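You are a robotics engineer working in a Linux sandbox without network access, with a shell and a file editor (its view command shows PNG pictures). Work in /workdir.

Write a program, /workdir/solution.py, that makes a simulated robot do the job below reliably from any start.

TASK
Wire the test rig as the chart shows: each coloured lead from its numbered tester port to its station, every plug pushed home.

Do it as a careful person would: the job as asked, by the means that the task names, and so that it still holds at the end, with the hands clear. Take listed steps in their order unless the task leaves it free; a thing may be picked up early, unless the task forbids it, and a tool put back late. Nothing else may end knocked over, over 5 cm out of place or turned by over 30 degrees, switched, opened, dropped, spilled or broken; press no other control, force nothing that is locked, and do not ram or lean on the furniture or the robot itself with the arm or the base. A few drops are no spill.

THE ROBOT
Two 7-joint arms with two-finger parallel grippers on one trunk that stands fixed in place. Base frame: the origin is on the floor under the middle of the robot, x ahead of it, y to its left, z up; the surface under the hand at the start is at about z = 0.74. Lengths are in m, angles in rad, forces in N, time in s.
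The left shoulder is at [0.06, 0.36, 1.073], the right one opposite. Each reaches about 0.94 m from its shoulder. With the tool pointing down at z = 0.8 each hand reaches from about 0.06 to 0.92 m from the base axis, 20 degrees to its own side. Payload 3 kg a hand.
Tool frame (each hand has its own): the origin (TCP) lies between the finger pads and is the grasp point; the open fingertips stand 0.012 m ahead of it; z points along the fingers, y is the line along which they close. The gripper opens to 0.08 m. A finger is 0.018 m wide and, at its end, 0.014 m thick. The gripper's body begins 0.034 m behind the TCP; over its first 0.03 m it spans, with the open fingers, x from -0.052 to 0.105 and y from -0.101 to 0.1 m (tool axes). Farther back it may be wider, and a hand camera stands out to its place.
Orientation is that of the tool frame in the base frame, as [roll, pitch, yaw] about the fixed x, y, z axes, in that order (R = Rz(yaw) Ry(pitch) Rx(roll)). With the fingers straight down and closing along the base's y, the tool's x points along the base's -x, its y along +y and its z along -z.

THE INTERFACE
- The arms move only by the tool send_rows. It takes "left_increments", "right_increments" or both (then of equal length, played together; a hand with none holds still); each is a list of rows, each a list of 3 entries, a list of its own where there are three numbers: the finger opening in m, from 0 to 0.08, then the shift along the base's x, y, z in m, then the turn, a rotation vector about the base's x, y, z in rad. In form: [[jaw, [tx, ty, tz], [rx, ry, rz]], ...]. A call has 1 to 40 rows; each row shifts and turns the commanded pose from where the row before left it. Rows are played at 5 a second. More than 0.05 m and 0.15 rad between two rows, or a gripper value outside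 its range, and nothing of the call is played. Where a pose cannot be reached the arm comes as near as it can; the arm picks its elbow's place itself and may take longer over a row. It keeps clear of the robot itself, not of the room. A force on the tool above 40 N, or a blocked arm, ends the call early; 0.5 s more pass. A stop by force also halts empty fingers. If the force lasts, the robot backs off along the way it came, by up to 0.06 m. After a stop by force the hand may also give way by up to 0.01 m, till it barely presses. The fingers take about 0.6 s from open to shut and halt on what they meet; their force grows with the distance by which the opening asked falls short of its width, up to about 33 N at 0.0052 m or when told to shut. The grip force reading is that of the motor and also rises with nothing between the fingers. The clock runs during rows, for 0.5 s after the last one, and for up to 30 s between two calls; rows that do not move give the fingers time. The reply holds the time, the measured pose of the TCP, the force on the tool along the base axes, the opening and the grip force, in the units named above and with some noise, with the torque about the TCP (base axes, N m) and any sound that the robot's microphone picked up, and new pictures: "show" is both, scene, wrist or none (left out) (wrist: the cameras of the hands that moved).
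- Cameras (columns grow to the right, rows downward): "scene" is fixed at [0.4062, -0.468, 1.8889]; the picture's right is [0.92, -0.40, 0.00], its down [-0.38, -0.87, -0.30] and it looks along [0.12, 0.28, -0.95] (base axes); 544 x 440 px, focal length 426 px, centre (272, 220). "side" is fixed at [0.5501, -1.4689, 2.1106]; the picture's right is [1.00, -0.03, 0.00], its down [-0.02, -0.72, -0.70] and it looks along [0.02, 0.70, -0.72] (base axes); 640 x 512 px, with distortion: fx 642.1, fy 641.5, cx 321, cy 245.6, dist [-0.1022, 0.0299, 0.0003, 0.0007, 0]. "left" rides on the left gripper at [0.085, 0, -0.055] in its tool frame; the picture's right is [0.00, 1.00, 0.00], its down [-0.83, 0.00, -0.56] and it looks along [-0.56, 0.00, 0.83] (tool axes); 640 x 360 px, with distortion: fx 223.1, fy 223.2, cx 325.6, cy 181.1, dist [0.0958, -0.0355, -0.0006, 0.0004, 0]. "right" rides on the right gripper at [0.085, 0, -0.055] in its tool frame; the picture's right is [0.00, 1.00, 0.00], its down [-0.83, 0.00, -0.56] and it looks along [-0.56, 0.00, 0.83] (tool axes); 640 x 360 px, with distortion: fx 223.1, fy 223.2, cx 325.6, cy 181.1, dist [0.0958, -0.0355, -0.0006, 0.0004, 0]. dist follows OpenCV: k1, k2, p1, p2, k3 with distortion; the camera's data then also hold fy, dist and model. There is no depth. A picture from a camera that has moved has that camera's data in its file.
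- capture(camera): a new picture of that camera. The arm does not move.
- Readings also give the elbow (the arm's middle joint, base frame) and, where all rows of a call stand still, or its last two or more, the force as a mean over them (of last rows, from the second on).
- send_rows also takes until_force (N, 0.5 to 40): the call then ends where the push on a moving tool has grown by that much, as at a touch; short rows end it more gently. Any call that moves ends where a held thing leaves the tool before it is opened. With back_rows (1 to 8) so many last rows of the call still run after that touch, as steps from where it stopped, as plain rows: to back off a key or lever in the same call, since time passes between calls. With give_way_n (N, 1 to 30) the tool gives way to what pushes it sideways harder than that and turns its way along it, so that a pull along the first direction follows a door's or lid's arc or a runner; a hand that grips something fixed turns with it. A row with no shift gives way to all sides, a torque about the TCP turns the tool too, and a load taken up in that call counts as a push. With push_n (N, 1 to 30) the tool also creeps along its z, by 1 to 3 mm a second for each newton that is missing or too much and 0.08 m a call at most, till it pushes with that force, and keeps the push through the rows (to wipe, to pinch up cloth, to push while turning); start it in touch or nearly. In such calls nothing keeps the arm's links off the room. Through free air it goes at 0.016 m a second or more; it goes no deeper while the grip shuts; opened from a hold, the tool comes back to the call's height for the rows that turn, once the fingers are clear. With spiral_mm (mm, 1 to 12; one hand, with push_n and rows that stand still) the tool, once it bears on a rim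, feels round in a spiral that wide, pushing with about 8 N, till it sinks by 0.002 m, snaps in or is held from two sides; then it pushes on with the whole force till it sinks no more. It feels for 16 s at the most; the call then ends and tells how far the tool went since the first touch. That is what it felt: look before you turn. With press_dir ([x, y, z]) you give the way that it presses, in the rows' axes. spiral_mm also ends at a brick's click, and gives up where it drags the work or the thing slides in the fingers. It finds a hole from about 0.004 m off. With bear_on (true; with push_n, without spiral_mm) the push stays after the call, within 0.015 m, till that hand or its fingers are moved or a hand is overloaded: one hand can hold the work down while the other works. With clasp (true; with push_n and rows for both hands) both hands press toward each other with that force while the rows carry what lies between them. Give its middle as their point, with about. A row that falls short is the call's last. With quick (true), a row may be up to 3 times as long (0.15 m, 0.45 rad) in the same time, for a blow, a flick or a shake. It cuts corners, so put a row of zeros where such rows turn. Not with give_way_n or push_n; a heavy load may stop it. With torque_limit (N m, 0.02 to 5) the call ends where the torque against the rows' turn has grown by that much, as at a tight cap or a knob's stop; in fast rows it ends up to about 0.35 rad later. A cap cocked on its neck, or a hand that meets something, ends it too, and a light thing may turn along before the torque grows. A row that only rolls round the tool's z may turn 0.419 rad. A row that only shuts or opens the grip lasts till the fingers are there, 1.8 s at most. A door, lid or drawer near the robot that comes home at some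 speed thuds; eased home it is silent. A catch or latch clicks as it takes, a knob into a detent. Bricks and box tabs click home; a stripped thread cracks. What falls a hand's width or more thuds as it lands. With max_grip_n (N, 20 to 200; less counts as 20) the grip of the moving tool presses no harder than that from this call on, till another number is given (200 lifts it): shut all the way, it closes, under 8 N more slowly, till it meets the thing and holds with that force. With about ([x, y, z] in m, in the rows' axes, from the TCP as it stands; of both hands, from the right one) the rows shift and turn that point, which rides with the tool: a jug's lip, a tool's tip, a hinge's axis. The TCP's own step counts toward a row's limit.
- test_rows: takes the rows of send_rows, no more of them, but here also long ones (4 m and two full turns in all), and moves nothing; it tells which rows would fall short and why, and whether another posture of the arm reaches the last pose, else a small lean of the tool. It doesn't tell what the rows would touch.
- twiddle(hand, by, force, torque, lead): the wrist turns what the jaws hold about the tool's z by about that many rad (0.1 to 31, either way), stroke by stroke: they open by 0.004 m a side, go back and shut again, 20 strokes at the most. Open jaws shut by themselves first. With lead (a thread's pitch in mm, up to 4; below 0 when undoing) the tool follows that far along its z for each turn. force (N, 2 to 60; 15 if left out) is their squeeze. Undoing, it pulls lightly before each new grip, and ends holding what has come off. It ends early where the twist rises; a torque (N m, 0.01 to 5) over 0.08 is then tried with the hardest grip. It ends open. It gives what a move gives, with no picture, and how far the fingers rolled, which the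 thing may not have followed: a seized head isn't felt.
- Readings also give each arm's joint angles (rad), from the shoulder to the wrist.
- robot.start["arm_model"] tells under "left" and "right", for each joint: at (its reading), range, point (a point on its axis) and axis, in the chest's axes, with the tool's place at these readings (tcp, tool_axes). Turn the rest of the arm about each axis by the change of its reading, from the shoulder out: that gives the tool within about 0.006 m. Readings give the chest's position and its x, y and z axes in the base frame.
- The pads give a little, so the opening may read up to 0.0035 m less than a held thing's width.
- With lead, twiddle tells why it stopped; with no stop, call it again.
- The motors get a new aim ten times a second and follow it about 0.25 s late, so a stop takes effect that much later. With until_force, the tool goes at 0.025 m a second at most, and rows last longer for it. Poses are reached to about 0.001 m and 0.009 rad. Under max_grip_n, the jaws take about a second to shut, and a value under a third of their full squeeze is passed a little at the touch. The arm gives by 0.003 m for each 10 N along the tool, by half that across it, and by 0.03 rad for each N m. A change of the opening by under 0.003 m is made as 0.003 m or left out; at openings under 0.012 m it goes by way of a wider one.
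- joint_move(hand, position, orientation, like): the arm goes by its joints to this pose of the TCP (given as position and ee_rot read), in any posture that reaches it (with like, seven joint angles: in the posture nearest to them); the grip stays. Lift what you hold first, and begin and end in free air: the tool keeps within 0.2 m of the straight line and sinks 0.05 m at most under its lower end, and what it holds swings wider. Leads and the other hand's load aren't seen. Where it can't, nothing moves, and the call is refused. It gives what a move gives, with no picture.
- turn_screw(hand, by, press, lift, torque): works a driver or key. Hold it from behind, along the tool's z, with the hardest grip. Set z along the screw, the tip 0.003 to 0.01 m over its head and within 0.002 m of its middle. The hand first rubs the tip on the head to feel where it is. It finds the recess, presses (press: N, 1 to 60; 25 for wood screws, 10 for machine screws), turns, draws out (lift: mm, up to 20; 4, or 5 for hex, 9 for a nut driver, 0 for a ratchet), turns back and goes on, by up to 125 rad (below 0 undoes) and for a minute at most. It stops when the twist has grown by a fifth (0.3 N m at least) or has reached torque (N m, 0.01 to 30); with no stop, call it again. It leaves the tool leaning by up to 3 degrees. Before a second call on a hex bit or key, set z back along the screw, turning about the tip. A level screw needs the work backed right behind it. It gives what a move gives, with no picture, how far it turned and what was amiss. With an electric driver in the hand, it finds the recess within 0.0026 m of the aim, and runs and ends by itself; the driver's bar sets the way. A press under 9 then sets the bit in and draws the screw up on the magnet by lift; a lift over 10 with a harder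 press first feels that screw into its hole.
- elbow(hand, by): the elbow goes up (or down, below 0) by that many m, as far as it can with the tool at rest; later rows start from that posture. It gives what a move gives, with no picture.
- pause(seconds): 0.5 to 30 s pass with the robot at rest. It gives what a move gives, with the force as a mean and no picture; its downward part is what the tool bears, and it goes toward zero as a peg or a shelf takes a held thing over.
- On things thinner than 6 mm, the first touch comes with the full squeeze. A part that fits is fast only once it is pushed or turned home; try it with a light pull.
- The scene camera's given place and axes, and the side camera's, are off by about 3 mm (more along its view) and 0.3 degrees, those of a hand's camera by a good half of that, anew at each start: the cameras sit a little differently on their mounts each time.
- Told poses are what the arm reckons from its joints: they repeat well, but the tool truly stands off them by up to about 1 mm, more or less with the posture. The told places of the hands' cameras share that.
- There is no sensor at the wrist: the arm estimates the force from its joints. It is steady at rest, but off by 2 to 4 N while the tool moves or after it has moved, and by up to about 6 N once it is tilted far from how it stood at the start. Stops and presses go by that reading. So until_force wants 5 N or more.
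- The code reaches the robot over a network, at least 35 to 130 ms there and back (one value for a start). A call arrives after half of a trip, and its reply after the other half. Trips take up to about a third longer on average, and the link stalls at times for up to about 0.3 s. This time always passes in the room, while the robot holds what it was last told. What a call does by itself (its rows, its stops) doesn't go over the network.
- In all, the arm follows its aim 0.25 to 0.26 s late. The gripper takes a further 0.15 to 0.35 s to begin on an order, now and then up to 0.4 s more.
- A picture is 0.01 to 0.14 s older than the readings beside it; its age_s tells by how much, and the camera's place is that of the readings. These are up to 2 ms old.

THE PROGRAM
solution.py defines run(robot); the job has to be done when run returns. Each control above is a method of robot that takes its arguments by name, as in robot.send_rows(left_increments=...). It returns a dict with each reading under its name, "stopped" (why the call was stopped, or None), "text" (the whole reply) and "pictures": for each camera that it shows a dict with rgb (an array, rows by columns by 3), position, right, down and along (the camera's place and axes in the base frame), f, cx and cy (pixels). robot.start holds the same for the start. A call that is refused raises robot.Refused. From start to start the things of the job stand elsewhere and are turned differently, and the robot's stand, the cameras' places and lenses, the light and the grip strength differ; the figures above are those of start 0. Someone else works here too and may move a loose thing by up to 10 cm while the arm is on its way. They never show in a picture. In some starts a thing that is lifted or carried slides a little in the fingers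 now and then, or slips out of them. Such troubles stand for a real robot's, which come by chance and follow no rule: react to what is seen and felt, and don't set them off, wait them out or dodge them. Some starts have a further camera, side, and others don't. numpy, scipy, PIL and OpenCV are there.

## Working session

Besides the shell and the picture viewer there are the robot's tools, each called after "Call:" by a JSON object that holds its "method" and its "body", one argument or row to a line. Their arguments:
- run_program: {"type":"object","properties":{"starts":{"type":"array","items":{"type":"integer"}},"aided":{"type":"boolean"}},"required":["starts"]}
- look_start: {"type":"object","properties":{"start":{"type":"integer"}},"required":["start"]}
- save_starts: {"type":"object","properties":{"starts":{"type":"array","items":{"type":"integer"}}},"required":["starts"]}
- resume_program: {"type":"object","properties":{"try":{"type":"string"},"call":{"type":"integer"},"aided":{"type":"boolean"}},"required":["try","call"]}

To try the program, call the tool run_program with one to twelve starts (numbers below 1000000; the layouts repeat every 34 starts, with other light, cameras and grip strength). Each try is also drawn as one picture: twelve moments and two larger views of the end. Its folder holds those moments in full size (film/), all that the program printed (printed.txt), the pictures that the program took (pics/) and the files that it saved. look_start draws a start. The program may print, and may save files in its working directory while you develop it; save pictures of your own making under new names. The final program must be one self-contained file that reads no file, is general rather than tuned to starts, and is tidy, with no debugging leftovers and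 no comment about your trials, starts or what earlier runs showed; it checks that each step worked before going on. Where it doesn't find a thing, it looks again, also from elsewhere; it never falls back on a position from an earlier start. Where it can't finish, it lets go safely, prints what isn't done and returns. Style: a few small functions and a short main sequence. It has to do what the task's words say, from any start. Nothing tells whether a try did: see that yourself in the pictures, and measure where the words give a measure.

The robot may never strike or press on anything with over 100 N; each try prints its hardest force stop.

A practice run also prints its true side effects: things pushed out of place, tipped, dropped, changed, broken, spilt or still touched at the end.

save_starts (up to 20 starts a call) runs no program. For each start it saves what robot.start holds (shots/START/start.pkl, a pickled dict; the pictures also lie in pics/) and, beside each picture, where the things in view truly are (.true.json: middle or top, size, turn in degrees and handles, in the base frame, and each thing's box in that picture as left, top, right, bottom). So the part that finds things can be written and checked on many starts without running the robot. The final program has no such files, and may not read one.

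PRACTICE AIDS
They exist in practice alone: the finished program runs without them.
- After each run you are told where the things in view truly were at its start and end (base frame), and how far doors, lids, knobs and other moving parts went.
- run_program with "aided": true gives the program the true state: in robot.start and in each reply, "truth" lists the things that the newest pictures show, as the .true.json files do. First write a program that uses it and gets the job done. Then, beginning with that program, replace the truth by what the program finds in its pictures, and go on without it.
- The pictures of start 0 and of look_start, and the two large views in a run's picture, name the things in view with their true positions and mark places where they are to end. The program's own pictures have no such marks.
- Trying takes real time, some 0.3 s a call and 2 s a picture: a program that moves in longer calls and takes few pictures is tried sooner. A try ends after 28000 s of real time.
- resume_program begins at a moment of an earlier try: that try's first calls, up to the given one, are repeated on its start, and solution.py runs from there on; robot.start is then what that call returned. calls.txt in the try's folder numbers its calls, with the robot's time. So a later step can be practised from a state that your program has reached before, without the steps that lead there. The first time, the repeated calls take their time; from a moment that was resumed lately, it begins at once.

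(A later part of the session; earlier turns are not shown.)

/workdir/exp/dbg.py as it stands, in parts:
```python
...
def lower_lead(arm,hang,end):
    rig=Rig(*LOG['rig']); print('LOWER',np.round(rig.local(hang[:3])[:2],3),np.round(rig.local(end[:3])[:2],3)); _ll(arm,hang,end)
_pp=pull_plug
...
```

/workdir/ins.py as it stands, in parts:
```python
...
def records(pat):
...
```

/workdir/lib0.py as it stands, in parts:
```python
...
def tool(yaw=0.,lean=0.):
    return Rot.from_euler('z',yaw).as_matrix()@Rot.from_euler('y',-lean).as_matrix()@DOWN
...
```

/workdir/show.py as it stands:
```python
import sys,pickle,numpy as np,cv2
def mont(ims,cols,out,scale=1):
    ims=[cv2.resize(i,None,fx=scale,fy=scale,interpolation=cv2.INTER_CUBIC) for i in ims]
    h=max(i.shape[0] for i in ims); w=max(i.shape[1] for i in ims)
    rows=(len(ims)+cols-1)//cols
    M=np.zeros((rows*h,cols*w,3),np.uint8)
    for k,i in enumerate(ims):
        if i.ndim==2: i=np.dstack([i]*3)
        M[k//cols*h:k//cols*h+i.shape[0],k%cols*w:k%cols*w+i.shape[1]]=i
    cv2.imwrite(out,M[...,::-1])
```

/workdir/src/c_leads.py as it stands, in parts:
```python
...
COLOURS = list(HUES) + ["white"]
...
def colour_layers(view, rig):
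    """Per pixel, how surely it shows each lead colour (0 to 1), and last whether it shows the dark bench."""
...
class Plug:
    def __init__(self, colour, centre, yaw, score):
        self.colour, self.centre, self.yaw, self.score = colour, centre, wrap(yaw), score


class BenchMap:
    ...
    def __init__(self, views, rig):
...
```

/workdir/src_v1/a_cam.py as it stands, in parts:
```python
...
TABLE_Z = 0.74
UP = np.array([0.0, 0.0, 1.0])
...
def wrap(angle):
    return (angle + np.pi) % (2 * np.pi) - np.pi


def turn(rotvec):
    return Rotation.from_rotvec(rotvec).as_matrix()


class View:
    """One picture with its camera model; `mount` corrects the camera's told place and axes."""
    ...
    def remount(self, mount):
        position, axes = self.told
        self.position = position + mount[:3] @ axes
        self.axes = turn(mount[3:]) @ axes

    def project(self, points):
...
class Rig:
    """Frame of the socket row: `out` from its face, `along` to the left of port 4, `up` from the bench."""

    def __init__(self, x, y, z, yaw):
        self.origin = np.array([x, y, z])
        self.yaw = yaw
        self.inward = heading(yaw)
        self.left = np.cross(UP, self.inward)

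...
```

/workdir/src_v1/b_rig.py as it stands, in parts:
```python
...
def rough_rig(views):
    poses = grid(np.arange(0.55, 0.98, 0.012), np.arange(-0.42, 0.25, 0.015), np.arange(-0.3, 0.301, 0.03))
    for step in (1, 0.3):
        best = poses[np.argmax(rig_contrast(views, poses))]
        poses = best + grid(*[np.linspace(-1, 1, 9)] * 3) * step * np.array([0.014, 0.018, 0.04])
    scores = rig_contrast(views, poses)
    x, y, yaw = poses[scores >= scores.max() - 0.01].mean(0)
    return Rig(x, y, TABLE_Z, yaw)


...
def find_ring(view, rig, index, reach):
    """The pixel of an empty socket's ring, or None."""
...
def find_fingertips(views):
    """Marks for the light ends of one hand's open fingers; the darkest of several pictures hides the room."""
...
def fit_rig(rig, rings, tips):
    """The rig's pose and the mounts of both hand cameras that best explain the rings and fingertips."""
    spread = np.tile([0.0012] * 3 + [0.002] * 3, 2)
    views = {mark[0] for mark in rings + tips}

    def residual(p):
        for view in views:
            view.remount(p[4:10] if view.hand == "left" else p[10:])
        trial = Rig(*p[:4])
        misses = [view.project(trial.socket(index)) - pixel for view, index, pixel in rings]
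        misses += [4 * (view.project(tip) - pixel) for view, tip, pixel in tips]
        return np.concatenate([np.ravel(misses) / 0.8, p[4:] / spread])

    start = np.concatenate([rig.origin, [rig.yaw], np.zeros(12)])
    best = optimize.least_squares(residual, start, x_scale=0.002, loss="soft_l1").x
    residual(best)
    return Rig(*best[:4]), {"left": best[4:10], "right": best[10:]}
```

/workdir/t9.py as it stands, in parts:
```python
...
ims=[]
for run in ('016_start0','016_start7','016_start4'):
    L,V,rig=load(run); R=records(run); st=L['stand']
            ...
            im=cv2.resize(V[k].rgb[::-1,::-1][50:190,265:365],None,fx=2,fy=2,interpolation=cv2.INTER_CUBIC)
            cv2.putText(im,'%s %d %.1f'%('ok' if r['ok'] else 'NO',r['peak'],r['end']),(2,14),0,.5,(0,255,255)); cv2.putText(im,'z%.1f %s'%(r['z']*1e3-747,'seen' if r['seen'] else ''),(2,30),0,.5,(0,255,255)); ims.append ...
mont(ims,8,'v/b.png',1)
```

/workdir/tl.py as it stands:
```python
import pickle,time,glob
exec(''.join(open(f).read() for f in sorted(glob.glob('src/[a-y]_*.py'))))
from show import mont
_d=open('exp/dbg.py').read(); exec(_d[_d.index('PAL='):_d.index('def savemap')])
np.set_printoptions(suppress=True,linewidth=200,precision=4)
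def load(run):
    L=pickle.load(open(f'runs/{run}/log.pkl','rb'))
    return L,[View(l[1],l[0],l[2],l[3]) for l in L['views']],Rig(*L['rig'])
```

```bash
cd /workdir; sed -n 3466,3482p runs/017_start8/out.txt | cut -c1-220; grep -h SHORT runs/016_*/out.txt | cut -c1-190 | head -30
```

```text
   move left t 11441.3 [0.34  0.53  1.073 0.    0.   ] err [-0.1  0.  -0.3 -5.6 -7. ] F [-1.8 -3.   1.2] w 0.0796 q [-0.6 -0.7  0.   2.7  0.   1.1 -0.6] 
   move right t 11443.6 [ 0.433 -0.21   1.129  0.001 -0.1  ] err [0.6 0.4 1.1 1.6 0. ] F [-0.8 -2.  -3.5] w 0.0259 q [ 0.4 -0.4 -0.   2.3  0.   1.3  0.4] 
   move right t 11447.1 [ 0.433 -0.47   1.129  0.001 -0.1  ] err [ 0.9  0.3 -0.2  0.4  1. ] F [ 0.9 -0.3 -3.2] w 0.0259 q [ 0.2 -0.5 -0.4  2.4 -0.2  1.4 -0.1] 
   move right t 11450.6 [ 0.34  -0.53   1.073  0.     0.   ] err [ 0.2  0.3 -0.1  3.6 -5. ] F [ 1.7 -0.4 -1.9] w 0.0798 q [ 0.  -0.8 -0.5  2.7 -0.4  1.2 -0.2] 
MAP 61 t11449 c8568 | r(0.35,0.16) r(0.29,0.05) o(0.32,-0.53) o(0.36,-0.15) y(0.15,-0.02) y(0.21,-0.11) g(0.39,-0.14) g(0.34,-0.52) b(0.23,-0.05) b(0.02,0.17) p(0.14,-0.23) p(0.02,-0.41) w(0.25,0.06)
PINCH left white [0.211 0.08  0.014] -2.75 0.018
   move left t 11458.0 [ 0.493 -0.018  0.843 -2.748  0.1  ] err [1.7 0.2 1.5 3.6 6. ] F [-3.  -0.3  1.7] w 0.0185 q [ 0.4  0.5  0.3  2.1 -0.1  0.7 -2. ] 
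   move left t 11459.9 [ 0.511 -0.009  0.798 -2.748  0.   ] err [-0.8 -0.4  0.7 -2.1 -3. ] F [-3.1 -2.3  0.3] w 0.0185 q [ 0.5  0.6  0.2  2.1 -0.2  0.5 -1.9] 
   move left t 11460.9 [ 0.511 -0.009  0.771 -2.748  0.   ] err [ 0.7  0.2 -1.4 -0.1 -0. ] F [-0.7  0.1  0.9] w 0.0185 q [ 0.5  0.6  0.2  2.1 -0.2  0.5 -1.9] 
   move left t 11463.4 [ 0.511 -0.009  0.753 -2.748  0.   ] err [-0.7  0.1  0.6 -2.1 -4. ] F [-2.7 -1.7  2.3] w 0.0185 q [ 0.5  0.7  0.2  2.  -0.2  0.5 -1.9] 
 w 0.0024
   !! 11470.0 stopped in row 16 (left hand): the force on the tool passed its limit at 48 N (the readings are from after the None
   move left t 11470.0 [ 0.621  0.037  1.15  -2.751  0.1  ] err [ -1.5  22.5 -71.2  27.3  36. ] F [  0.8   6.5 -18.1] w 0.0024 q [ 0.2  0.4  0.3  1.6 -0.   1.3 -2.2] SHORT
Trying anew: stopped in row 16 (left hand): the force on the tool passed its limit at 48 N (the readings are from after the stop); the commanded pose is now the measured one
   move left t 11474.0 [ 0.511 -0.009  0.773 -2.748  0.   ] err [-1.7 -4.8  6.5 -6.2 -9. ] F [-0.5 -2.4  2.1] w 0.0024 q [ 0.5  0.6  0.2  2.1 -0.3  0.5 -1.9] SHORT
   move left t 11476.5 [ 0.511 -0.009  0.756 -2.748  0.   ] err [ 0.1 -0.3 -0.2  1.9 -0. ] F [-1.9 -2.  -0.4] w 0.0024 q [ 0.5  0.7  0.2  2.1 -0.2  0.4 -1.9] 
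   move left t 11481.5 [ 0.557  0.011  0.98  -2.747  0.1  ] err [ 0.3  0.2 -0.2 -2.3 -1. ] F [-2.9 -0.3 -0.4] w 0.0264 q [ 0.3  0.3  0.3  1.9 -0.   1.  -2.1] 
   move right t 1226.3 [ 0.343 -0.29   0.801  1.517  0.524] err [  -3.2   17.    39.    46.6 -369.6] F [ 2.6 -1.3  0.5] w 0.0256 q [ 1.3 -0.3 -1.3  3.  -0.7  0.3 -0.9] SHORT
   move right t 1260.6 [ 0.343 -0.29   0.801  1.52   0.524] err [  -2.9   15.5   40.4   43.1 -378.6] F [ 1.8 -0.7  0.1] w 0.026 q [ 1.2 -0.3 -1.3  3.  -0.7  0.3 -0.9] SHORT
   move right t 885.0 [ 0.536 -0.191  0.759  0.747  0.524] err [-0.1  0.3  1.7 -0.9  5.4] F [-0.1  0.6  0.7] w 0.013 q [ 0.   0.6  0.1  2.5 -0.5 -0.5 -0.1] SHORT
   move left t 1046.4 [0.648 0.05  0.838 0.    0.524] err [ -1.4  -7.5   2.3 -19.2   8.4] F [ 0.7  0.4 -0.1] w 0.013 q [ 0.6  0.6 -0.2  2.  -1.   0.2  1.4] SHORT
   move right t 1894.8 [ 0.515 -0.667  0.753 -0.92   0.   ] err [ 1.1  0.4 12.6  0.5  2. ] F [ 1.3  0.7 -0.6] w 0.0179 q [-2.7 -1.   2.1  2.1  1.2  0.9 -0.4] SHORT
   move right t 2267.7 [ 0.407 -0.332  0.76   2.058  0.524] err [-0.1 -1.2  8.  -0.3 -0.6] F [ 1.3 -1.9  0. ] w 0.0133 q [-1.8 -1.3  1.8  2.5  1.6  1.7 -3.2] SHORT
   move right t 2769.2 [ 0.42  -0.345  0.753  3.494  0.   ] err [ 0.  -0.2  2.1 -1.2 -2. ] F [ 1.6 -0.8  0.2] w 0.0177 q [-0.2  0.3  0.1  2.8 -0.6  0.  -3. ] SHORT
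   move right t 3412.1 [ 0.408 -0.46   0.763  2.049  0.524] err [0.8 0.3 1.4 6.7 1.4] F [-2.3  1.7  1.9] w 0.0129 q [-1.8  1.1  1.1  2.5 -0.9  1.  -1.9] SHORT
   move right t 4486.8 [ 0.488 -0.282  0.753  0.215  0.   ] err [ 0.1 -0.5  2.9 -5.9  2. ] F [-0.4 -0.8  2.5] w 0.0185 q [-1.5 -1.3  1.9  2.4  1.7  1.1 -1. ] SHORT
   move right t 754.9 [ 0.443 -0.546  0.759 -1.578  0.524] err [0.2 0.8 3.3 0.2 5.4] F [2.6 2.4 1.1] w 0.0135 q [-1.8 -1.4  2.1  2.5  1.6  0.7  0.5] SHORT
   move right t 1300.7 [ 0.364 -0.55   0.759 -1.583  0.524] err [-0.   0.5  5.9 -6.2  5.4] F [ 2.5 -0.4  0.7] w 0.0135 q [-1.8 -1.4  2.1  2.7  1.8  0.6  0.4] SHORT
   move right t 1475.1 [ 0.451 -0.149  0.761  2.367  0.524] err [ 1.  -0.6  7.6  2.1  3.4] F [ 1.   3.1 -0.2] w 0.0135 q [-1.6 -1.1  2.   2.3  1.5  1.5 -3. ] SHORT
   move right t 1569.1 [ 0.469 -0.136  0.762  3.083  0.524] err [ 1.  -0.1  6.5  5.9  0.4] F [ 2.2  3.7 -2. ] w 0.0132 q [-1.7 -1.1  2.   2.   1.2  1.5 -3.4] SHORT
   move right t 1899.1 [ 0.458 -0.243  0.759  1.197  0.524] err [-0.2  0.3  7.   0.3  0.4] F [4.1 1.4 0.3] w 0.0135 q [-1.5 -1.1  1.9  2.6  2.1  1.3 -2.3] SHORT
   move right t 1940.2 [ 0.479 -0.22   0.757  2.92   0.524] err [ 1.1 -0.2  8.3  1.6 -1.6] F [1.9 3.2 0.3] w 0.0264 q [-2.  -0.8  2.2  2.1  0.9  1.2 -3.3] SHORT
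   move right t 2096.2 [ 0.479 -0.22   0.757  2.929  0.524] err [ 1.6  0.2  7.   0.6 -3.6] F [2.1 1.8 0.5] w 0.0257 q [ 0.3  0.5 -0.   2.2  0.3  0.9 -2.9] SHORT
   move right t 2324.1 [ 0.479 -0.22   0.757  2.936  0.524] err [1.  0.  7.8 0.8 0.4] F [ 2.4  1.4 -2. ] w 0.0261 q [ 2.4 -0.8 -2.2  2.2 -0.5  1.  -2.3] SHORT
   move right t 2538.8 [ 0.479 -0.22   0.757  2.931  0.524] err [ 0.8  0.2  6.7 -4.5 -3.6] F [ 2.3  2.5 -0.2] w 0.0257 q [ 0.2  0.5  0.   2.2  0.3  0.9 -2.9] SHORT
```

```bash
cd /workdir; ls -la exp; for f in exp/*.py; do case $f in exp/dbg.py|exp/tol.py) ;; *) echo "## $f"; head -c 900 $f; echo;; esac; done | tail -70; head -3 runs/016_start7/calls.txt; ls runs/016_start7 | head -60 | tr '\n' ' '
```

```text
total 36
drwxr-xr-x  2 agent agent 4096 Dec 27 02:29 .
drwxr-xr-x 10 agent agent 4096 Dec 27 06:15 ..
-rw-r--r--  1 agent agent 5996 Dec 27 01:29 dbg.py
-rw-r--r--  1 agent agent 4328 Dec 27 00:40 e2.py
-rw-r--r--  1 agent agent 1626 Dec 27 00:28 rake.py
-rw-r--r--  1 agent agent  508 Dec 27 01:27 swing.py
-rw-r--r--  1 agent agent 2180 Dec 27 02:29 tol.py
## exp/e2.py


LEAN = np.radians(30)
GRIP_BACK, GRIP_ABOVE, AJAR, HANG = 0.011, 0.010, 0.026, 0.42
CHART={'red':(0,8),'white':(1,7),'blue':(2,9),'green':(3,11),'orange':(4,10),'yellow':(5,12),'purple':(6,13)}
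def tipz(lean): return TABLE_Z+.012*np.cos(lean)+.009*np.sin(lean)+.0004
def grasp_pose(arm, plug):
    return pose(plug.centre - GRIP_BACK * heading(plug.yaw) + GRIP_ABOVE * UP, arm.facing(plug.yaw), LEAN)
def truthplug(arm,plug):
    T=[np.array(t['centre']) for t in arm.reply.get('truth',[]) if t['name']==plug.colour+' plug']
    return np.round((plug.centre-min(T,key=lambda c:np.linalg.norm(c-plug.centre)))*1e3,1) if T else None
def take(arm, rig, plug):
    g=grasp_pose(arm,plug); arm.jaw=AJAR
    arm.go(shifted(g,0,.2,0.1),shifted(g,.02,.09,.1)); views=[arm.look()]
    print('coarse',truthplug(arm,plug)); LOG.setdefault('fits',[]).append((len(LOG['views'])-1,plug.colour,plug.centre,plug.ya
## exp/rake.py


def survey(arms, rig, stands, lean):
    views=[v for arm in arms for v in tour(arm,[pose(rig.point(o,a*arm.side-.02,u),rig.yaw,lean) for o,a,u in stands])]
    M=BenchMap(views,rig); M.layers*=M.outline()[...,None]
    return M
def tipz(lean): return TABLE_Z+.012*np.cos(lean)+.009*np.sin(lean)+.0004
def run(robot):
    arms=[Arm(robot,'left'),Arm(robot,'right')]
    rig=find_rig(arms); print('rig',rig.origin,rig.yaw,arms[0].mount,arms[1].mount); LOG['rig']=(*rig.origin,rig.yaw)
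    S=[(.25,.12,.36),(.25,.38,.36)]
    M=survey(arms,rig,S,-.15); savemap(M,'start')
    for arm in arms:
        cols=['blue','purple','yellow'] if arm.side>0 else ['red','white','green','orange']
        c=min(cols,key=lambda c:np.mean(MAP_OUT[M.layer(c)>.5]))
        m=M.layer(c)>.5; mid=np.median(MAP_ALONG[m])
        cand=np.argwhere(m&(abs(MAP_ALONG-mid)<.04)); k=tuple(cand[np.argmax(cand[:,0])])
       
## exp/swing.py


def run(robot):
    arm = Arm(robot, "left"); arm.jaw = 0.0
    ims = []
    def snap():
        r = robot.capture(camera="side"); ims.append((r.get('time_s',0), np.asarray(r['pictures']['side']['rgb'])))
    for _ in range(3): snap()
    arm.move(pose([0.343, 0.38, 1.118], -1.572, 0), step=0.03)
    for _ in range(12): snap()
    for _ in range(3):
        robot.pause(seconds=1.0)
        for _ in range(3): snap()
    import pickle; pickle.dump(ims, open('ims.pkl', 'wb')); print([t for t, _ in ims])

1 0.1 s test_rows
2 2.7 s send_rows
3 3.1 s test_rows
calls.txt film film.png log.pkl map00.png map01.png map02.png map03.png map04.png map05.png map06.png map07.png map08.png map09.png map10.png map11.png map12.png map13.png map14.png map15.png map16.png map17.png map18.png map19.png map20.png map21.png map22.png map23.png map24.png map25.png map26.png map27.png map28.png map29.png map30.png map31.png map32.png map33.png map34.png map35.png map36.png map37.png map38.png map39.png map40.png out.txt pics printed.txt solution.py 
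```

```bash
cd /workdir; cat > t10.py <<'E'
exec(open('tl.py').read())
from ins import records
ims=[]
for run in ('016_start7','016_start4'):
    L,V,rig=load(run); R=records(run); st=L['stand']; F=L['fits']
    for r,(k,c,i) in zip(R,st):
        f=[f for f in F if f[0]<k][-1]
        if len(ims)<48 and (not r['ok'] or np.random.rand()<.12):
            for v in (V[f[0]],V[f[0]+1]):
                u,w=np.round(v.project(f[2])).astype(int); im=np.pad(v.rgb,((60,60),(60,60),(0,0)))[w+10:w+110,u+20:u+100][::-1,::-1]
                ims.append(cv2.resize(im,None,fx=2,fy=2,interpolation=cv2.INTER_CUBIC))
            im=cv2.resize(V[k].rgb[::-1,::-1][50:150,275:355],None,fx=2,fy=2,interpolation=cv2.INTER_CUBIC)
            cv2.putText(im,'%s %d %.1f'%('ok' if r['ok'] else 'NO',r['peak'],r['end']),(2,14),0,.5,(0,255,255)); ims.append(im)
mont(ims,9,'v/b.png',1)
E
python t10.py
```

```text
(no output)
```

View /workdir/v/b.png

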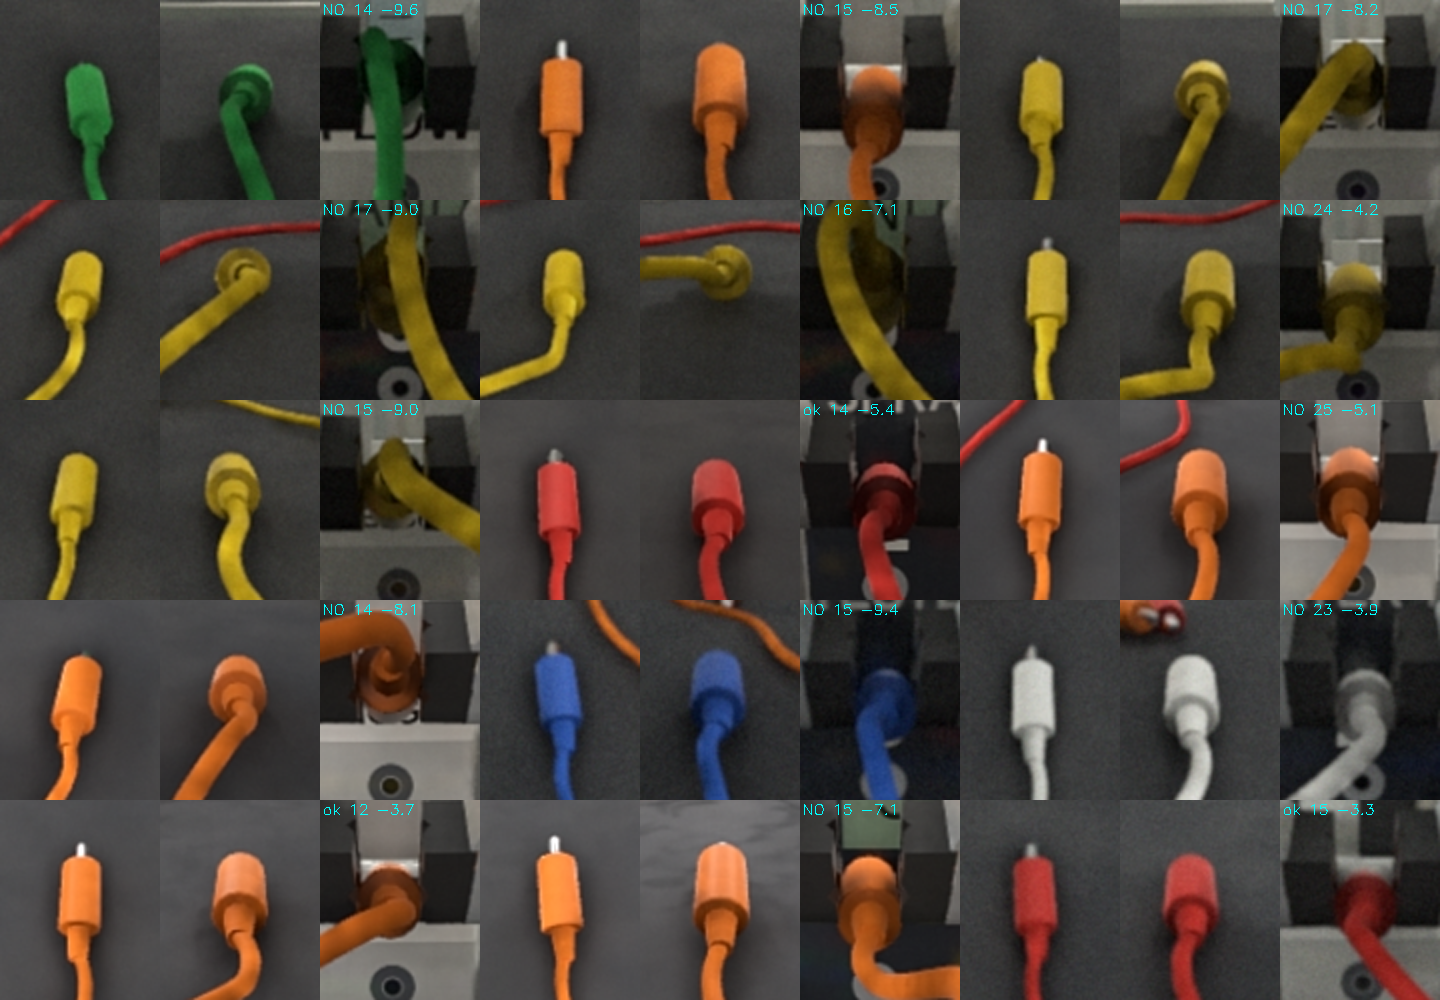

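```bash
cd /workdir; python - <<'E'
import json,glob
f=sorted(glob.glob('shots/0/pics/*side*.true.json')+glob.glob('shots/0/pics/*scene*.true.json'))
print(f)
for t in json.load(open(f[0]))if isinstance(json.load(open(f[0])),list) else json.load(open(f[0])).get('things',[]): print({k:v for k,v in t.items() if k!='box'})
E
python - <<'E'
exec(open('tl.py').read())
L,V,rig=load('016_start7')
k=L['chart']
mont([V[i].rgb[::-1,::-1] for i in (k+1,k+2,3,6)],2,'v/b.png',1.25)
E
```

```text
['shots/0/pics/000_scene.true.json', 'shots/0/pics/000_side.true.json']
{'name': 'red lead', 'centre': [0.471, -0.27, 0.743], 'corners': [[0.48, -0.099, 0.747], [0.48, -0.099, 0.747], [0.461, -0.441, 0.747], [0.461, -0.441, 0.747]], 'top_z': 0.747}
{'name': 'red plug', 'centre': [0.481, -0.078, 0.747], 'size': [0.014, 0.014, 0.046], 'yaw': 3.0, 'tilt': 90, 'foot_top_z': [0.74, 0.754]}
{'name': 'red plug', 'centre': [0.46, -0.461, 0.747], 'size': [0.014, 0.014, 0.046], 'yaw': 171.0, 'tilt': 90, 'foot_top_z': [0.74, 0.754]}
{'name': 'white lead', 'centre': [0.53, -0.406, 0.743], 'corners': [[0.557, -0.237, 0.747], [0.557, -0.237, 0.747], [0.502, -0.575, 0.747], [0.502, -0.575, 0.747]], 'top_z': 0.747}
{'name': 'white plug', 'centre': [0.56, -0.217, 0.747], 'size': [0.014, 0.014, 0.046], 'yaw': -5.0, 'tilt': 90, 'foot_top_z': [0.74, 0.754]}
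{'name': 'white plug', 'centre': [0.499, -0.596, 0.747], 'size': [0.014, 0.014, 0.046], 'yaw': 162.0, 'tilt': 90, 'foot_top_z': [0.74, 0.754]}
{'name': 'blue lead', 'centre': [0.589, 0.14, 0.743], 'corners': [[0.591, -0.031, 0.747], [0.586, 0.311, 0.747], [0.586, 0.311, 0.747], [0.591, -0.031, 0.747]], 'top_z': 0.747}
{'name': 'blue plug', 'centre': [0.586, 0.332, 0.747], 'size': [0.014, 0.014, 0.046], 'yaw': 8.0, 'tilt': 90, 'foot_top_z': [0.74, 0.754]}
{'name': 'blue plug', 'centre': [0.591, -0.052, 0.747], 'size': [0.014, 0.014, 0.046], 'yaw': 169.0, 'tilt': 90, 'foot_top_z': [0.74, 0.754]}
{'name': 'green lead', 'centre': [0.62, -0.454, 0.743], 'corners': [[0.625, -0.283, 0.747], [0.625, -0.283, 0.747], [0.614, -0.625, 0.747], [0.614, -0.625, 0.747]], 'top_z': 0.747}
{'name': 'green plug', 'centre': [0.626, -0.262, 0.747], 'size': [0.014, 0.014, 0.046], 'yaw': 2.0, 'tilt': 90, 'foot_top_z': [0.74, 0.754]}
{'name': 'green plug', 'centre': [0.613, -0.645, 0.747], 'size': [0.014, 0.014, 0.046], 'yaw': 170.0, 'tilt': 90, 'foot_top_z': [0.74, 0.754]}
{'name': 'orange lead', 'centre': [0.639, -0.35, 0.743], 'corners': [[0.645, -0.18, 0.747], [0.645, -0.18, 0.747], [0.631, -0.521, 0.747], [0.631, -0.521, 0.747]], 'top_z': 0.747}
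{'name': 'orange plug', 'centre': [0.646, -0.159, 0.747], 'size': [0.014, 0.014, 0.046], 'yaw': 1.0, 'tilt': 90, 'foot_top_z': [0.74, 0.754]}
{'name': 'orange plug', 'centre': [0.63, -0.542, 0.747], 'size': [0.014, 0.014, 0.046], 'yaw': 170.0, 'tilt': 90, 'foot_top_z': [0.74, 0.754]}
{'name': 'yellow lead', 'centre': [0.502, 0.008, 0.743], 'corners': [[0.511, -0.162, 0.747], [0.491, 0.179, 0.747], [0.491, 0.179, 0.747], [0.511, -0.162, 0.747]], 'top_z': 0.747}
```

View /workdir/v/b.png

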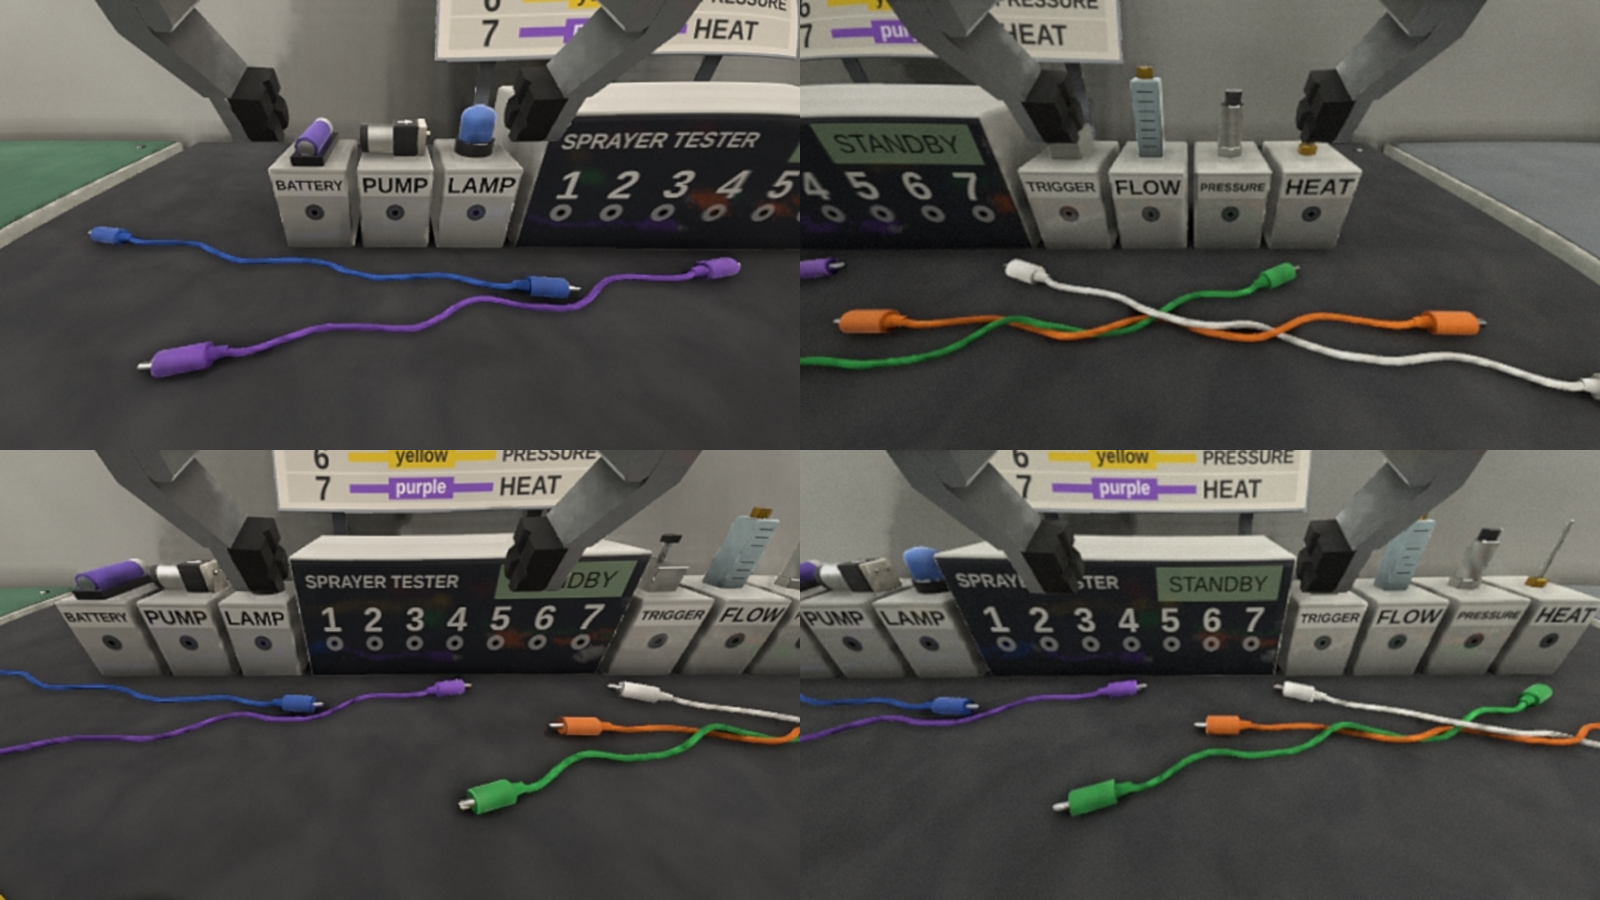

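```bash
cd /workdir; cp -r src src_v2; cat > src/f_fit.py <<'E'


BODY, RELIEF, PIN = (-0.013, 0.013, 0.007), (-0.023, -0.013, 0.0033), (0.013, 0.023, 0.0023)
TAIL, HALO = (-0.045, -0.022, 0.007), (-0.017, 0.017, 0.011)
WINDOW = 90


def plug_axes(yaw, pitch):
    """The directions along a plug, to its left and above it."""
    return (turn(yaw * UP) @ turn([0, -pitch, 0])).T


def silhouette(view, corner, parts, at):
    """How parts (from, to, radius) of a plug at (x, y, z, yaw, pitch) would look in a window of the picture."""
    axis, left, above = plug_axes(*at[3:])
    angles = np.linspace(0, 2 * np.pi, 24)[:, None]
    circle = np.cos(angles) * left + np.sin(angles) * above
    image = np.zeros((6 * WINDOW, 6 * WINDOW), np.uint8)
    for *ends, radius in parts:
        pixels = view.project(np.vstack([at[:3] + end * axis + radius * circle for end in ends]))
        corners = np.round(((pixels - corner) * 6 + 2.5) * 16).astype(np.int32)
        cv2.fillConvexPoly(image, cv2.convexHull(corners), 255, shift=4)
    return cv2.resize(image.astype(np.float32) / 255, (WINDOW, WINDOW), interpolation=cv2.INTER_AREA)


def refit(views, rig, plug, spread):
    """The plug's pose from its outline in close pictures; `spread` is how far x, y, z, yaw and pitch may be off."""
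    parts = [BODY, RELIEF, PIN] if plug.colour == "white" else [BODY, RELIEF]
    windows = [(view, np.round(view.project(plug.centre)) - WINDOW // 2) for view in views]
    seen = [cv2.warpAffine(colour_layers(view, rig)[..., COLOURS.index(plug.colour)].copy(),
                           np.c_[np.eye(2), -corner], (WINDOW, WINDOW)) for view, corner in windows]
    start = np.array([*plug.centre, plug.yaw, plug.pitch])
    steps = np.diag([0.0004, 0.0004, 0.0004, 0.02, 0.02])

    def drawn(at, shape):
        return np.array([silhouette(*window, shape, at) for window in windows])

    def residual(at, weight, blur):
        misses = ndimage.gaussian_filter((drawn(at, parts) - seen) * weight, (0, blur, blur))
        return np.concatenate([misses.ravel(), (at - start) / spread])

    at = start
    for blur in (5, 5, 3, 3, 2, 2, 1, 1, 1):
        weight = 1 - drawn(at, [TAIL])
        slopes = np.array([residual(at + e, weight, blur) - residual(at - e, weight, blur) for e in steps]).T / 2
        at = at - np.linalg.lstsq(slopes, residual(at, weight, blur))[0] @ steps
    model, around = drawn(at, parts) * weight, drawn(at, [HALO]) * weight
    score = 1 - (abs(model - seen) * around).sum((1, 2)) / np.maximum(model.sum((1, 2)), 1)
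    return Plug(plug.colour, at[:3], at[3], score.min(), at[4])
E
python - <<'E'
import re
s=open('/workdir/src/c_leads.py').read()
s=s.replace('''    def __init__(self, colour, centre, yaw, score):
        self.colour, self.centre, self.yaw, self.score = colour, centre, wrap(yaw), score''','''    def __init__(self, colour, centre, yaw, score, pitch=0.0):
        self.colour, self.centre, self.yaw, self.score, self.pitch = colour, centre, wrap(yaw), score, pitch''')
open('/workdir/src/c_leads.py','w').write(s)
E
cat > t11.py <<'E'
exec(open('tl.py').read())
from ins import records
import sys
out=[];ims=[]
for run in sys.argv[1:]:
    L,V,rig=load(run); R=records(run); st=L['stand']; F=L['fits']
    for r,(k,c,i) in zip(R,st):
        f=[f for f in F if f[0]<k][-1]; vs=V[f[0]:f[0]+2]
        p=refit(vs[:1],rig,Plug(f[1],f[2],f[3],1),[.02,.02,.0002,.5,.02]); p=refit(vs,rig,p,[.02,.02,.005,.5,.5])
        print(run,c.ljust(6),'ok' if r['ok'] else 'NO',r['peak'],r['end'],'dz %.1f'%r['dz'],'| score %.2f z %.1f pitch %.1f'%(p.score,p.centre[2]*1e3-747,np.degrees(p.pitch)))
        if len(ims)<36 and (abs(p.pitch)>.06 or np.random.rand()<.1):
            for v in vs:
                corner=np.round(v.project(p.centre))-45; im=cv2.warpAffine(v.rgb,np.c_[np.eye(2),-corner],(90,90)); im=cv2.resize(im,None,fx=3,fy=3,interpolation=cv2.INTER_CUBIC)
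                s=cv2.resize(silhouette(v,corner,[BODY,RELIEF,PIN],np.r_[p.centre,p.yaw,p.pitch]),None,fx=3,fy=3,interpolation=cv2.INTER_LINEAR)
                cv2.drawContours(im,cv2.findContours((s>.5).astype(np.uint8),0,1)[0],-1,(0,255,255),1); im=im[::-1,::-1][20:250,45:225].copy(); cv2.putText(im,'%.0f %.2f'%(np.degrees(p.pitch),p.score),(2,14),0,.5,(255,255,255)); ims.append(im)
mont(ims,8,'v/b.png',1)
E
time python t11.py 016_start7 016_start4
```

```text
016_start7 yellow ok 15.0 -6.7 dz -1.3 | score 0.95 z 0.1 pitch -4.0
016_start7 blue   ok 15.0 -4.4 dz -0.6 | score 0.93 z -0.6 pitch -0.6
016_start7 blue   ok 11.0 -5.7 dz -1.2 | score 0.95 z 0.2 pitch -3.6
016_start7 green  NO 14.0 -9.6 dz -0.3 | score 0.81 z 0.6 pitch -12.0
016_start7 orange NO 15.0 -8.5 dz -4.5 | score 0.94 z 2.0 pitch 7.2
016_start7 orange ok 17.0 -4.4 dz -1.4 | score 0.94 z 0.6 pitch -3.9
016_start7 green  ok 13.0 -6.5 dz -1.1 | score 0.94 z 0.4 pitch -6.1
016_start7 green  ok 18.0 -4.2 dz -0.9 | score 0.94 z -0.3 pitch -2.3
016_start7 purple ok 15.0 -4.3 dz -1.0 | score 0.95 z 0.4 pitch -6.0
016_start7 purple ok 16.0 -5.3 dz -1.8 | score 0.94 z 0.9 pitch -5.2
016_start7 yellow NO 17.0 -8.2 dz -1.0 | score 0.78 z -2.4 pitch 1.3
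016_start7 yellow ok 16.0 -4.5 dz -1.2 | score 0.93 z 1.0 pitch -7.0
016_start7 yellow NO 17.0 -9.0 dz -2.8 | score 0.62 z -1.1 pitch 11.2
016_start7 yellow NO 16.0 -7.1 dz -3.5 | score 0.59 z 3.8 pitch 146.8
016_start7 yellow NO 24.0 -4.2 dz -1.1 | score 0.95 z 0.5 pitch -5.6
016_start7 yellow NO 15.0 -9.0 dz -1.4 | score 0.88 z 3.0 pitch -17.7
016_start7 red    ok 15.0 -4.8 dz -1.2 | score 0.95 z 2.2 pitch -9.6
016_start7 red    ok 14.0 -5.4 dz -0.9 | score 0.95 z -0.2 pitch -3.3
016_start7 white  ok 13.0 -5.5 dz -1.1 | score 0.71 z -2.1 pitch 2.5
016_start7 white  ok 15.0 -5.1 dz -1.3 | score 0.78 z 0.1 pitch -4.3
016_start7 yellow ok 14.0 -4.1 dz -1.1 | score 0.94 z 1.3 pitch -6.4
016_start7 yellow ok 13.0 -5.6 dz -1.1 | score 0.94 z 1.4 pitch -9.0
016_start4 yellow ok 14.0 -5.2 dz -1.1 | score 0.95 z 0.1 pitch -4.4
016_start4 yellow ok 13.0 -5.2 dz -0.7 | score 0.96 z -0.2 pitch -5.3
016_start4 orange NO 25.0 -5.1 dz -1.1 | score 0.95 z 0.2 pitch -4.2
016_start4 orange ok 12.0 -6.2 dz -0.8 | score 0.95 z 0.0 pitch -5.3
016_start4 orange NO 14.0 -8.1 dz -0.5 | score 0.92 z 2.5 pitch -17.5
016_start4 blue   ok 13.0 -3.5 dz -0.3 | score 0.94 z 0.7 pitch -5.4
016_start4 blue   NO 15.0 -9.4 dz -2.0 | score 0.94 z 1.8 pitch -7.7
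016_start4 blue   ok 13.0 -3.4 dz -1.5 | score 0.94 z 2.0 pitch -11.1
016_start4 purple ok 13.0 -5.2 dz 0.5 | score 0.94 z 0.5 pitch -5.6
016_start4 purple ok 14.0 -4.7 dz 0.1 | score 0.95 z 0.2 pitch -2.3
016_start4 white  ok 14.0 -4.0 dz -1.4 | score 0.95 z 0.9 pitch -8.7
016_start4 white  NO 23.0 -3.9 dz -1.9 | score 0.93 z 2.0 pitch -11.2
016_start4 white  ok 14.0 -4.6 dz -1.0 | score 0.94 z 1.9 pitch -11.3
016_start4 green  ok 14.0 -2.3 dz 0.2 | score 0.95 z 0.0 pitch -3.4
016_start4 green  ok 14.0 -4.8 dz -0.1 | score 0.94 z -0.0 pitch -1.5
016_start4 orange ok 12.0 -3.7 dz -0.5 | score 0.95 z -0.1 pitch -4.2
016_start4 orange NO 15.0 -7.1 dz -3.4 | score 0.95 z 0.6 pitch 5.3
016_start4 red    ok 15.0 -3.3 dz -0.6 | score 0.94 z 1.6 pitch -8.6
016_start4 red    ok 14.0 -3.6 dz -1.2 | score 0.93 z 0.6 pitch -5.8
real	0m21.797s
user	0m20.409s
sys	0m1.525s
```

View /workdir/v/b.png

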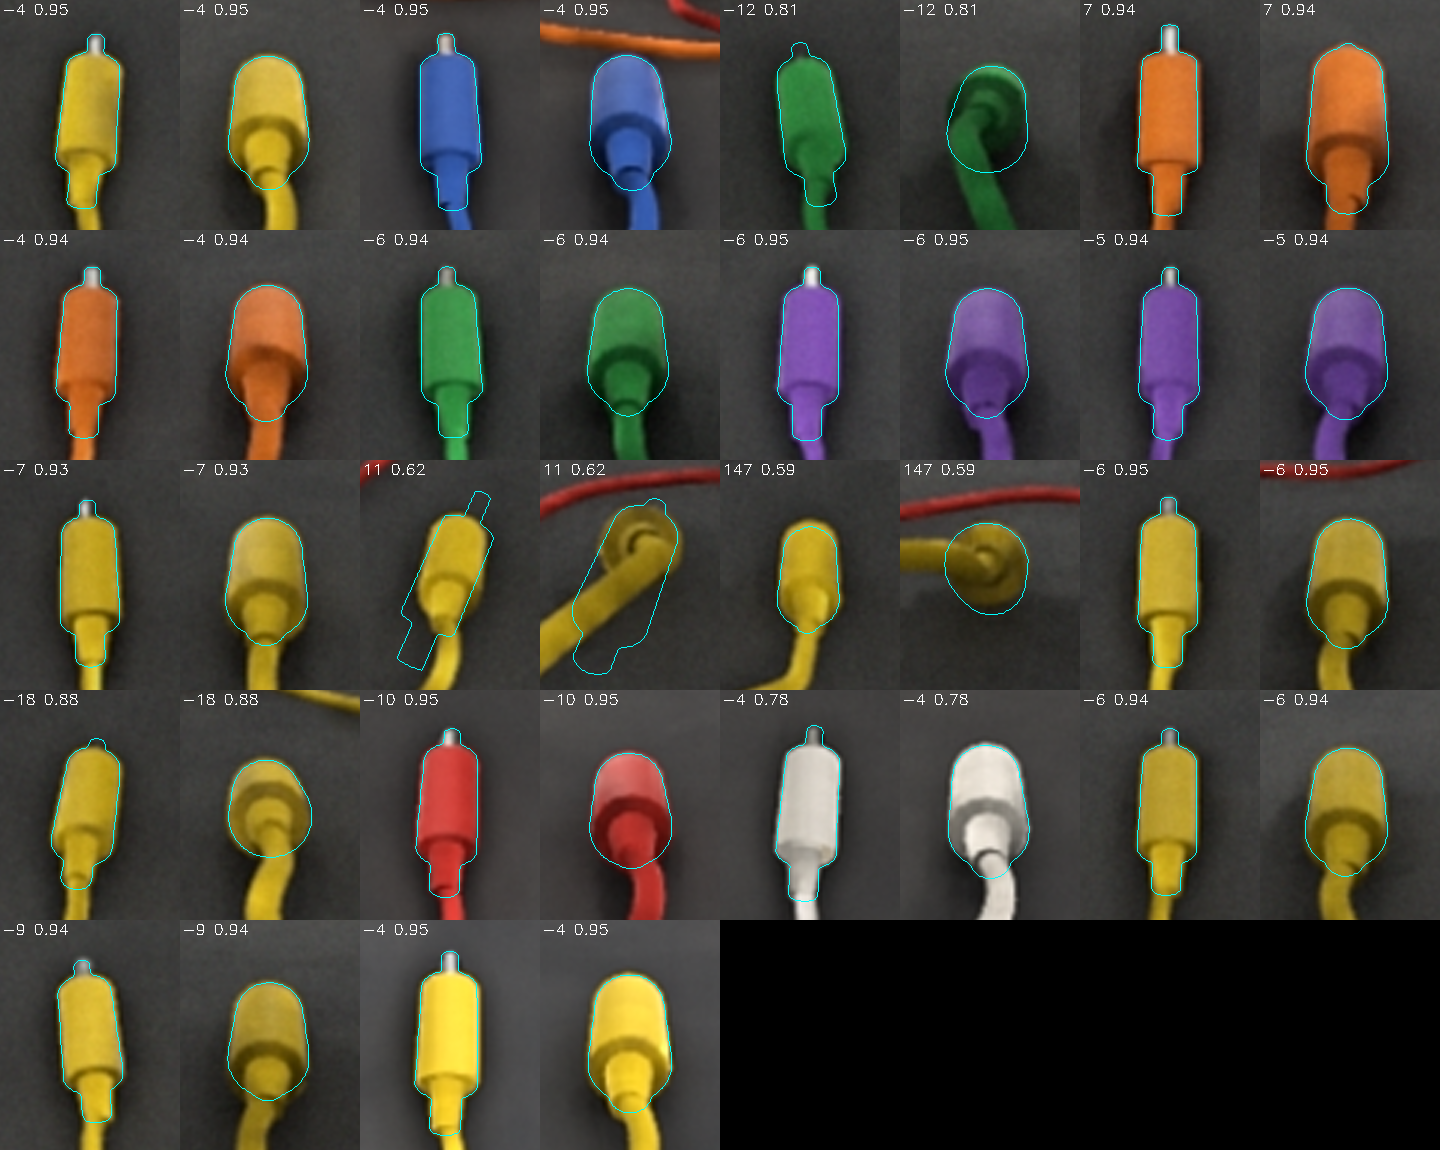

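```bash
cd /workdir; python - <<'E'
import json,glob
zs=set()
for f in glob.glob('shots/*/pics/000_scene.true.json'):
    T=json.load(open(f)); T=T if isinstance(T,list) else T['things']
    zs|={t['foot_top_z'][0] for t in T if 'foot_top_z' in t and 'plug' in t['name']}
print(len(glob.glob('shots/*')),sorted(zs))
E
cat > t12.py <<'E'
exec(open('tl.py').read())
import sys
D=[]
for run in sorted(glob.glob('runs/016_*')+glob.glob('runs/017_start3')+glob.glob('runs/007_start9')+glob.glob('runs/007_start1?')):
    L=pickle.load(open(run+'/log.pkl','rb')); V=[View(l[1],l[0],l[2]) for l in L['views'][:8]]
    rig=rough_rig(V[:2]); near=[V[2:5],V[5:8]]
    rings=[(v,i,find_ring(v,rig,i,.012)) for vs in near for v in vs for i in range(14)]; rings=[r for r in rings if r[2] is not None]
    tips=[t for vs in near for t in find_fingertips(vs)]
    D.append((run,rig,rings,tips))
def show(tag,dz=0,dx=0):
    E=[]
    for run,rig,rings,tips in D:
        r,m=fit_rig(rig,rings,[(v,t+v.tool[1]@[dx,0,dz],p) for v,t,p in tips]); o=r.origin
        E.append([(o[0]-round((o[0]-.7225)/.05)*.05-.7225)*1e3,(o[1]-round((o[1]+.04)/.05)*.05+.04)*1e3,(o[2]-.74)*1e3,r.yaw*1e3,*((m['left']+m['right'])/2*1e3)])
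    print(tag,'mean',np.round(np.mean(E,0),1),'\n      sd',np.round(np.std(E,0),1))
show('base'); show('dz-1',-.001); show('dz+1',.001); show('dx+1',0,.001)
pickle.dump(D,open('rigs.pkl','wb'))
E
python t12.py
```

```text
24 [0.737, 0.739, 0.74]Traceback (most recent call last):
  File "/workdir/t12.py", line 5, in <module>
    L=pickle.load(open(run+'/log.pkl','rb')); V=[View(l[1],l[0],l[2]) for l in L['views'][:8]]
                                                                               ~^^^^^^^^^
TypeError: list indices must be integers or slices, not str
```

```bash
cd /workdir; sed -i "s/+glob.glob('runs\/007_start9')+glob.glob('runs\/007_start1?')/+glob.glob('runs\/012_*')/" t12.py; python t12.py
```

```text
base mean [ 0.3 -0.2 -1.4  0.7  0.1 -0.2  0.3  0.   0.1  0.4] 
      sd [0.6 0.4 0.5 1.1 0.3 0.5 1.5 0.3 0.8 1.5]
dz-1 mean [ 0.  -0.1 -0.5  0.7  0.1  0.3 -0.4  0.3  0.1  0.5] 
      sd [0.6 0.5 0.5 1.1 0.4 0.5 1.4 0.5 0.8 1.5]
dz+1 mean [ 0.6 -0.2 -2.4  0.6  0.1 -0.8  1.1 -0.3  0.1  0.4] 
      sd [0.6 0.4 0.4 1.2 0.3 0.5 1.5 0.1 0.8 1.5]
dx+1 mean [-0.5 -0.1 -1.9  0.7  0.1 -1.  -0.  -0.3  0.1  0.5] 
      sd [0.7 0.5 0.5 1.1 0.4 0.5 1.4 0.1 0.8 1.5]
```

```bash
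cd /workdir; python - <<'E'
s=open('src/b_rig.py').read()
s=s.replace('''view.remount(p[4:10] if view.hand == "left" else p[10:])
        trial = Rig(*p[:4])''','''view.remount(p[3:9] if view.hand == "left" else p[9:])
        trial = Rig(*p[:3])''').replace("p[4:] / spread","p[3:] / spread").replace("start = np.concatenate([rig.origin, [rig.yaw], np.zeros(12)])","start = np.concatenate([rig.origin[:2], [rig.yaw], np.zeros(12)])").replace('''return Rig(*best[:4]), {"left": best[4:10], "right": best[10:]}''','''return Rig(*best[:3]), {"left": best[3:9], "right": best[9:]}''').replace("return Rig(x, y, TABLE_Z, yaw)","return Rig(x, y, yaw)").replace('''    x, y, yaw = poses[scores >= scores.max() - 0.01].mean(0)
    return Rig(x, y, yaw)''','''    return Rig(*poses[scores >= scores.max() - 0.01].mean(0))''')
open('src/b_rig.py','w').write(s)
s=open('src/a_cam.py').read()
s=s.replace('''    def __init__(self, x, y, z, yaw):
        self.origin = np.array([x, y, z])''','''    def __init__(self, x, y, yaw):
        self.origin = np.array([x, y, TABLE_Z])''')
open('src/a_cam.py','w').write(s)
E
sed -i 's/Rig(\*L\[.rig.\])/Rig(*np.array(L["rig"])[[0,1,3]])/' tl.py; sed -i "s/rig=Rig(\*LOG\['rig'\])/rig=Rig(*np.array(LOG['rig'])[[0,1,3]])/" exp/dbg.py
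sed -i "s/^show('base').*/show('base'); show('dz-1',-.001); show('dz-1.4',-.0014); show('dz-1 dx-.5',-.001,-.0005)/" t12.py; python t12.py
```

```text
base mean [ 0.2 -0.1  0.   0.7  0.1 -0.8 -0.   5.7  0.2  0.5] 
      sd [0.6 0.6 0.  1.1 0.4 0.8 1.6 2.7 0.9 1.4]
dz-1 mean [-0.2 -0.1  0.   0.7  0.1  0.1 -0.7  1.9  0.1  0.5] 
      sd [0.6 0.5 0.  1.1 0.3 0.7 1.5 1.8 0.8 1.4]
dz-1.4 mean [-0.3 -0.1  0.   0.7  0.1  0.5 -0.8  0.5  0.1  0.5] 
      sd [0.6 0.5 0.  1.1 0.3 0.7 1.5 1.7 0.8 1.5]
dz-1 dx-.5 mean [ 0.2 -0.1  0.   0.7  0.1  0.6 -0.4  1.1  0.1  0.5] 
      sd [0.5 0.5 0.  1.1 0.3 0.7 1.5 1.8 0.8 1.5]
```

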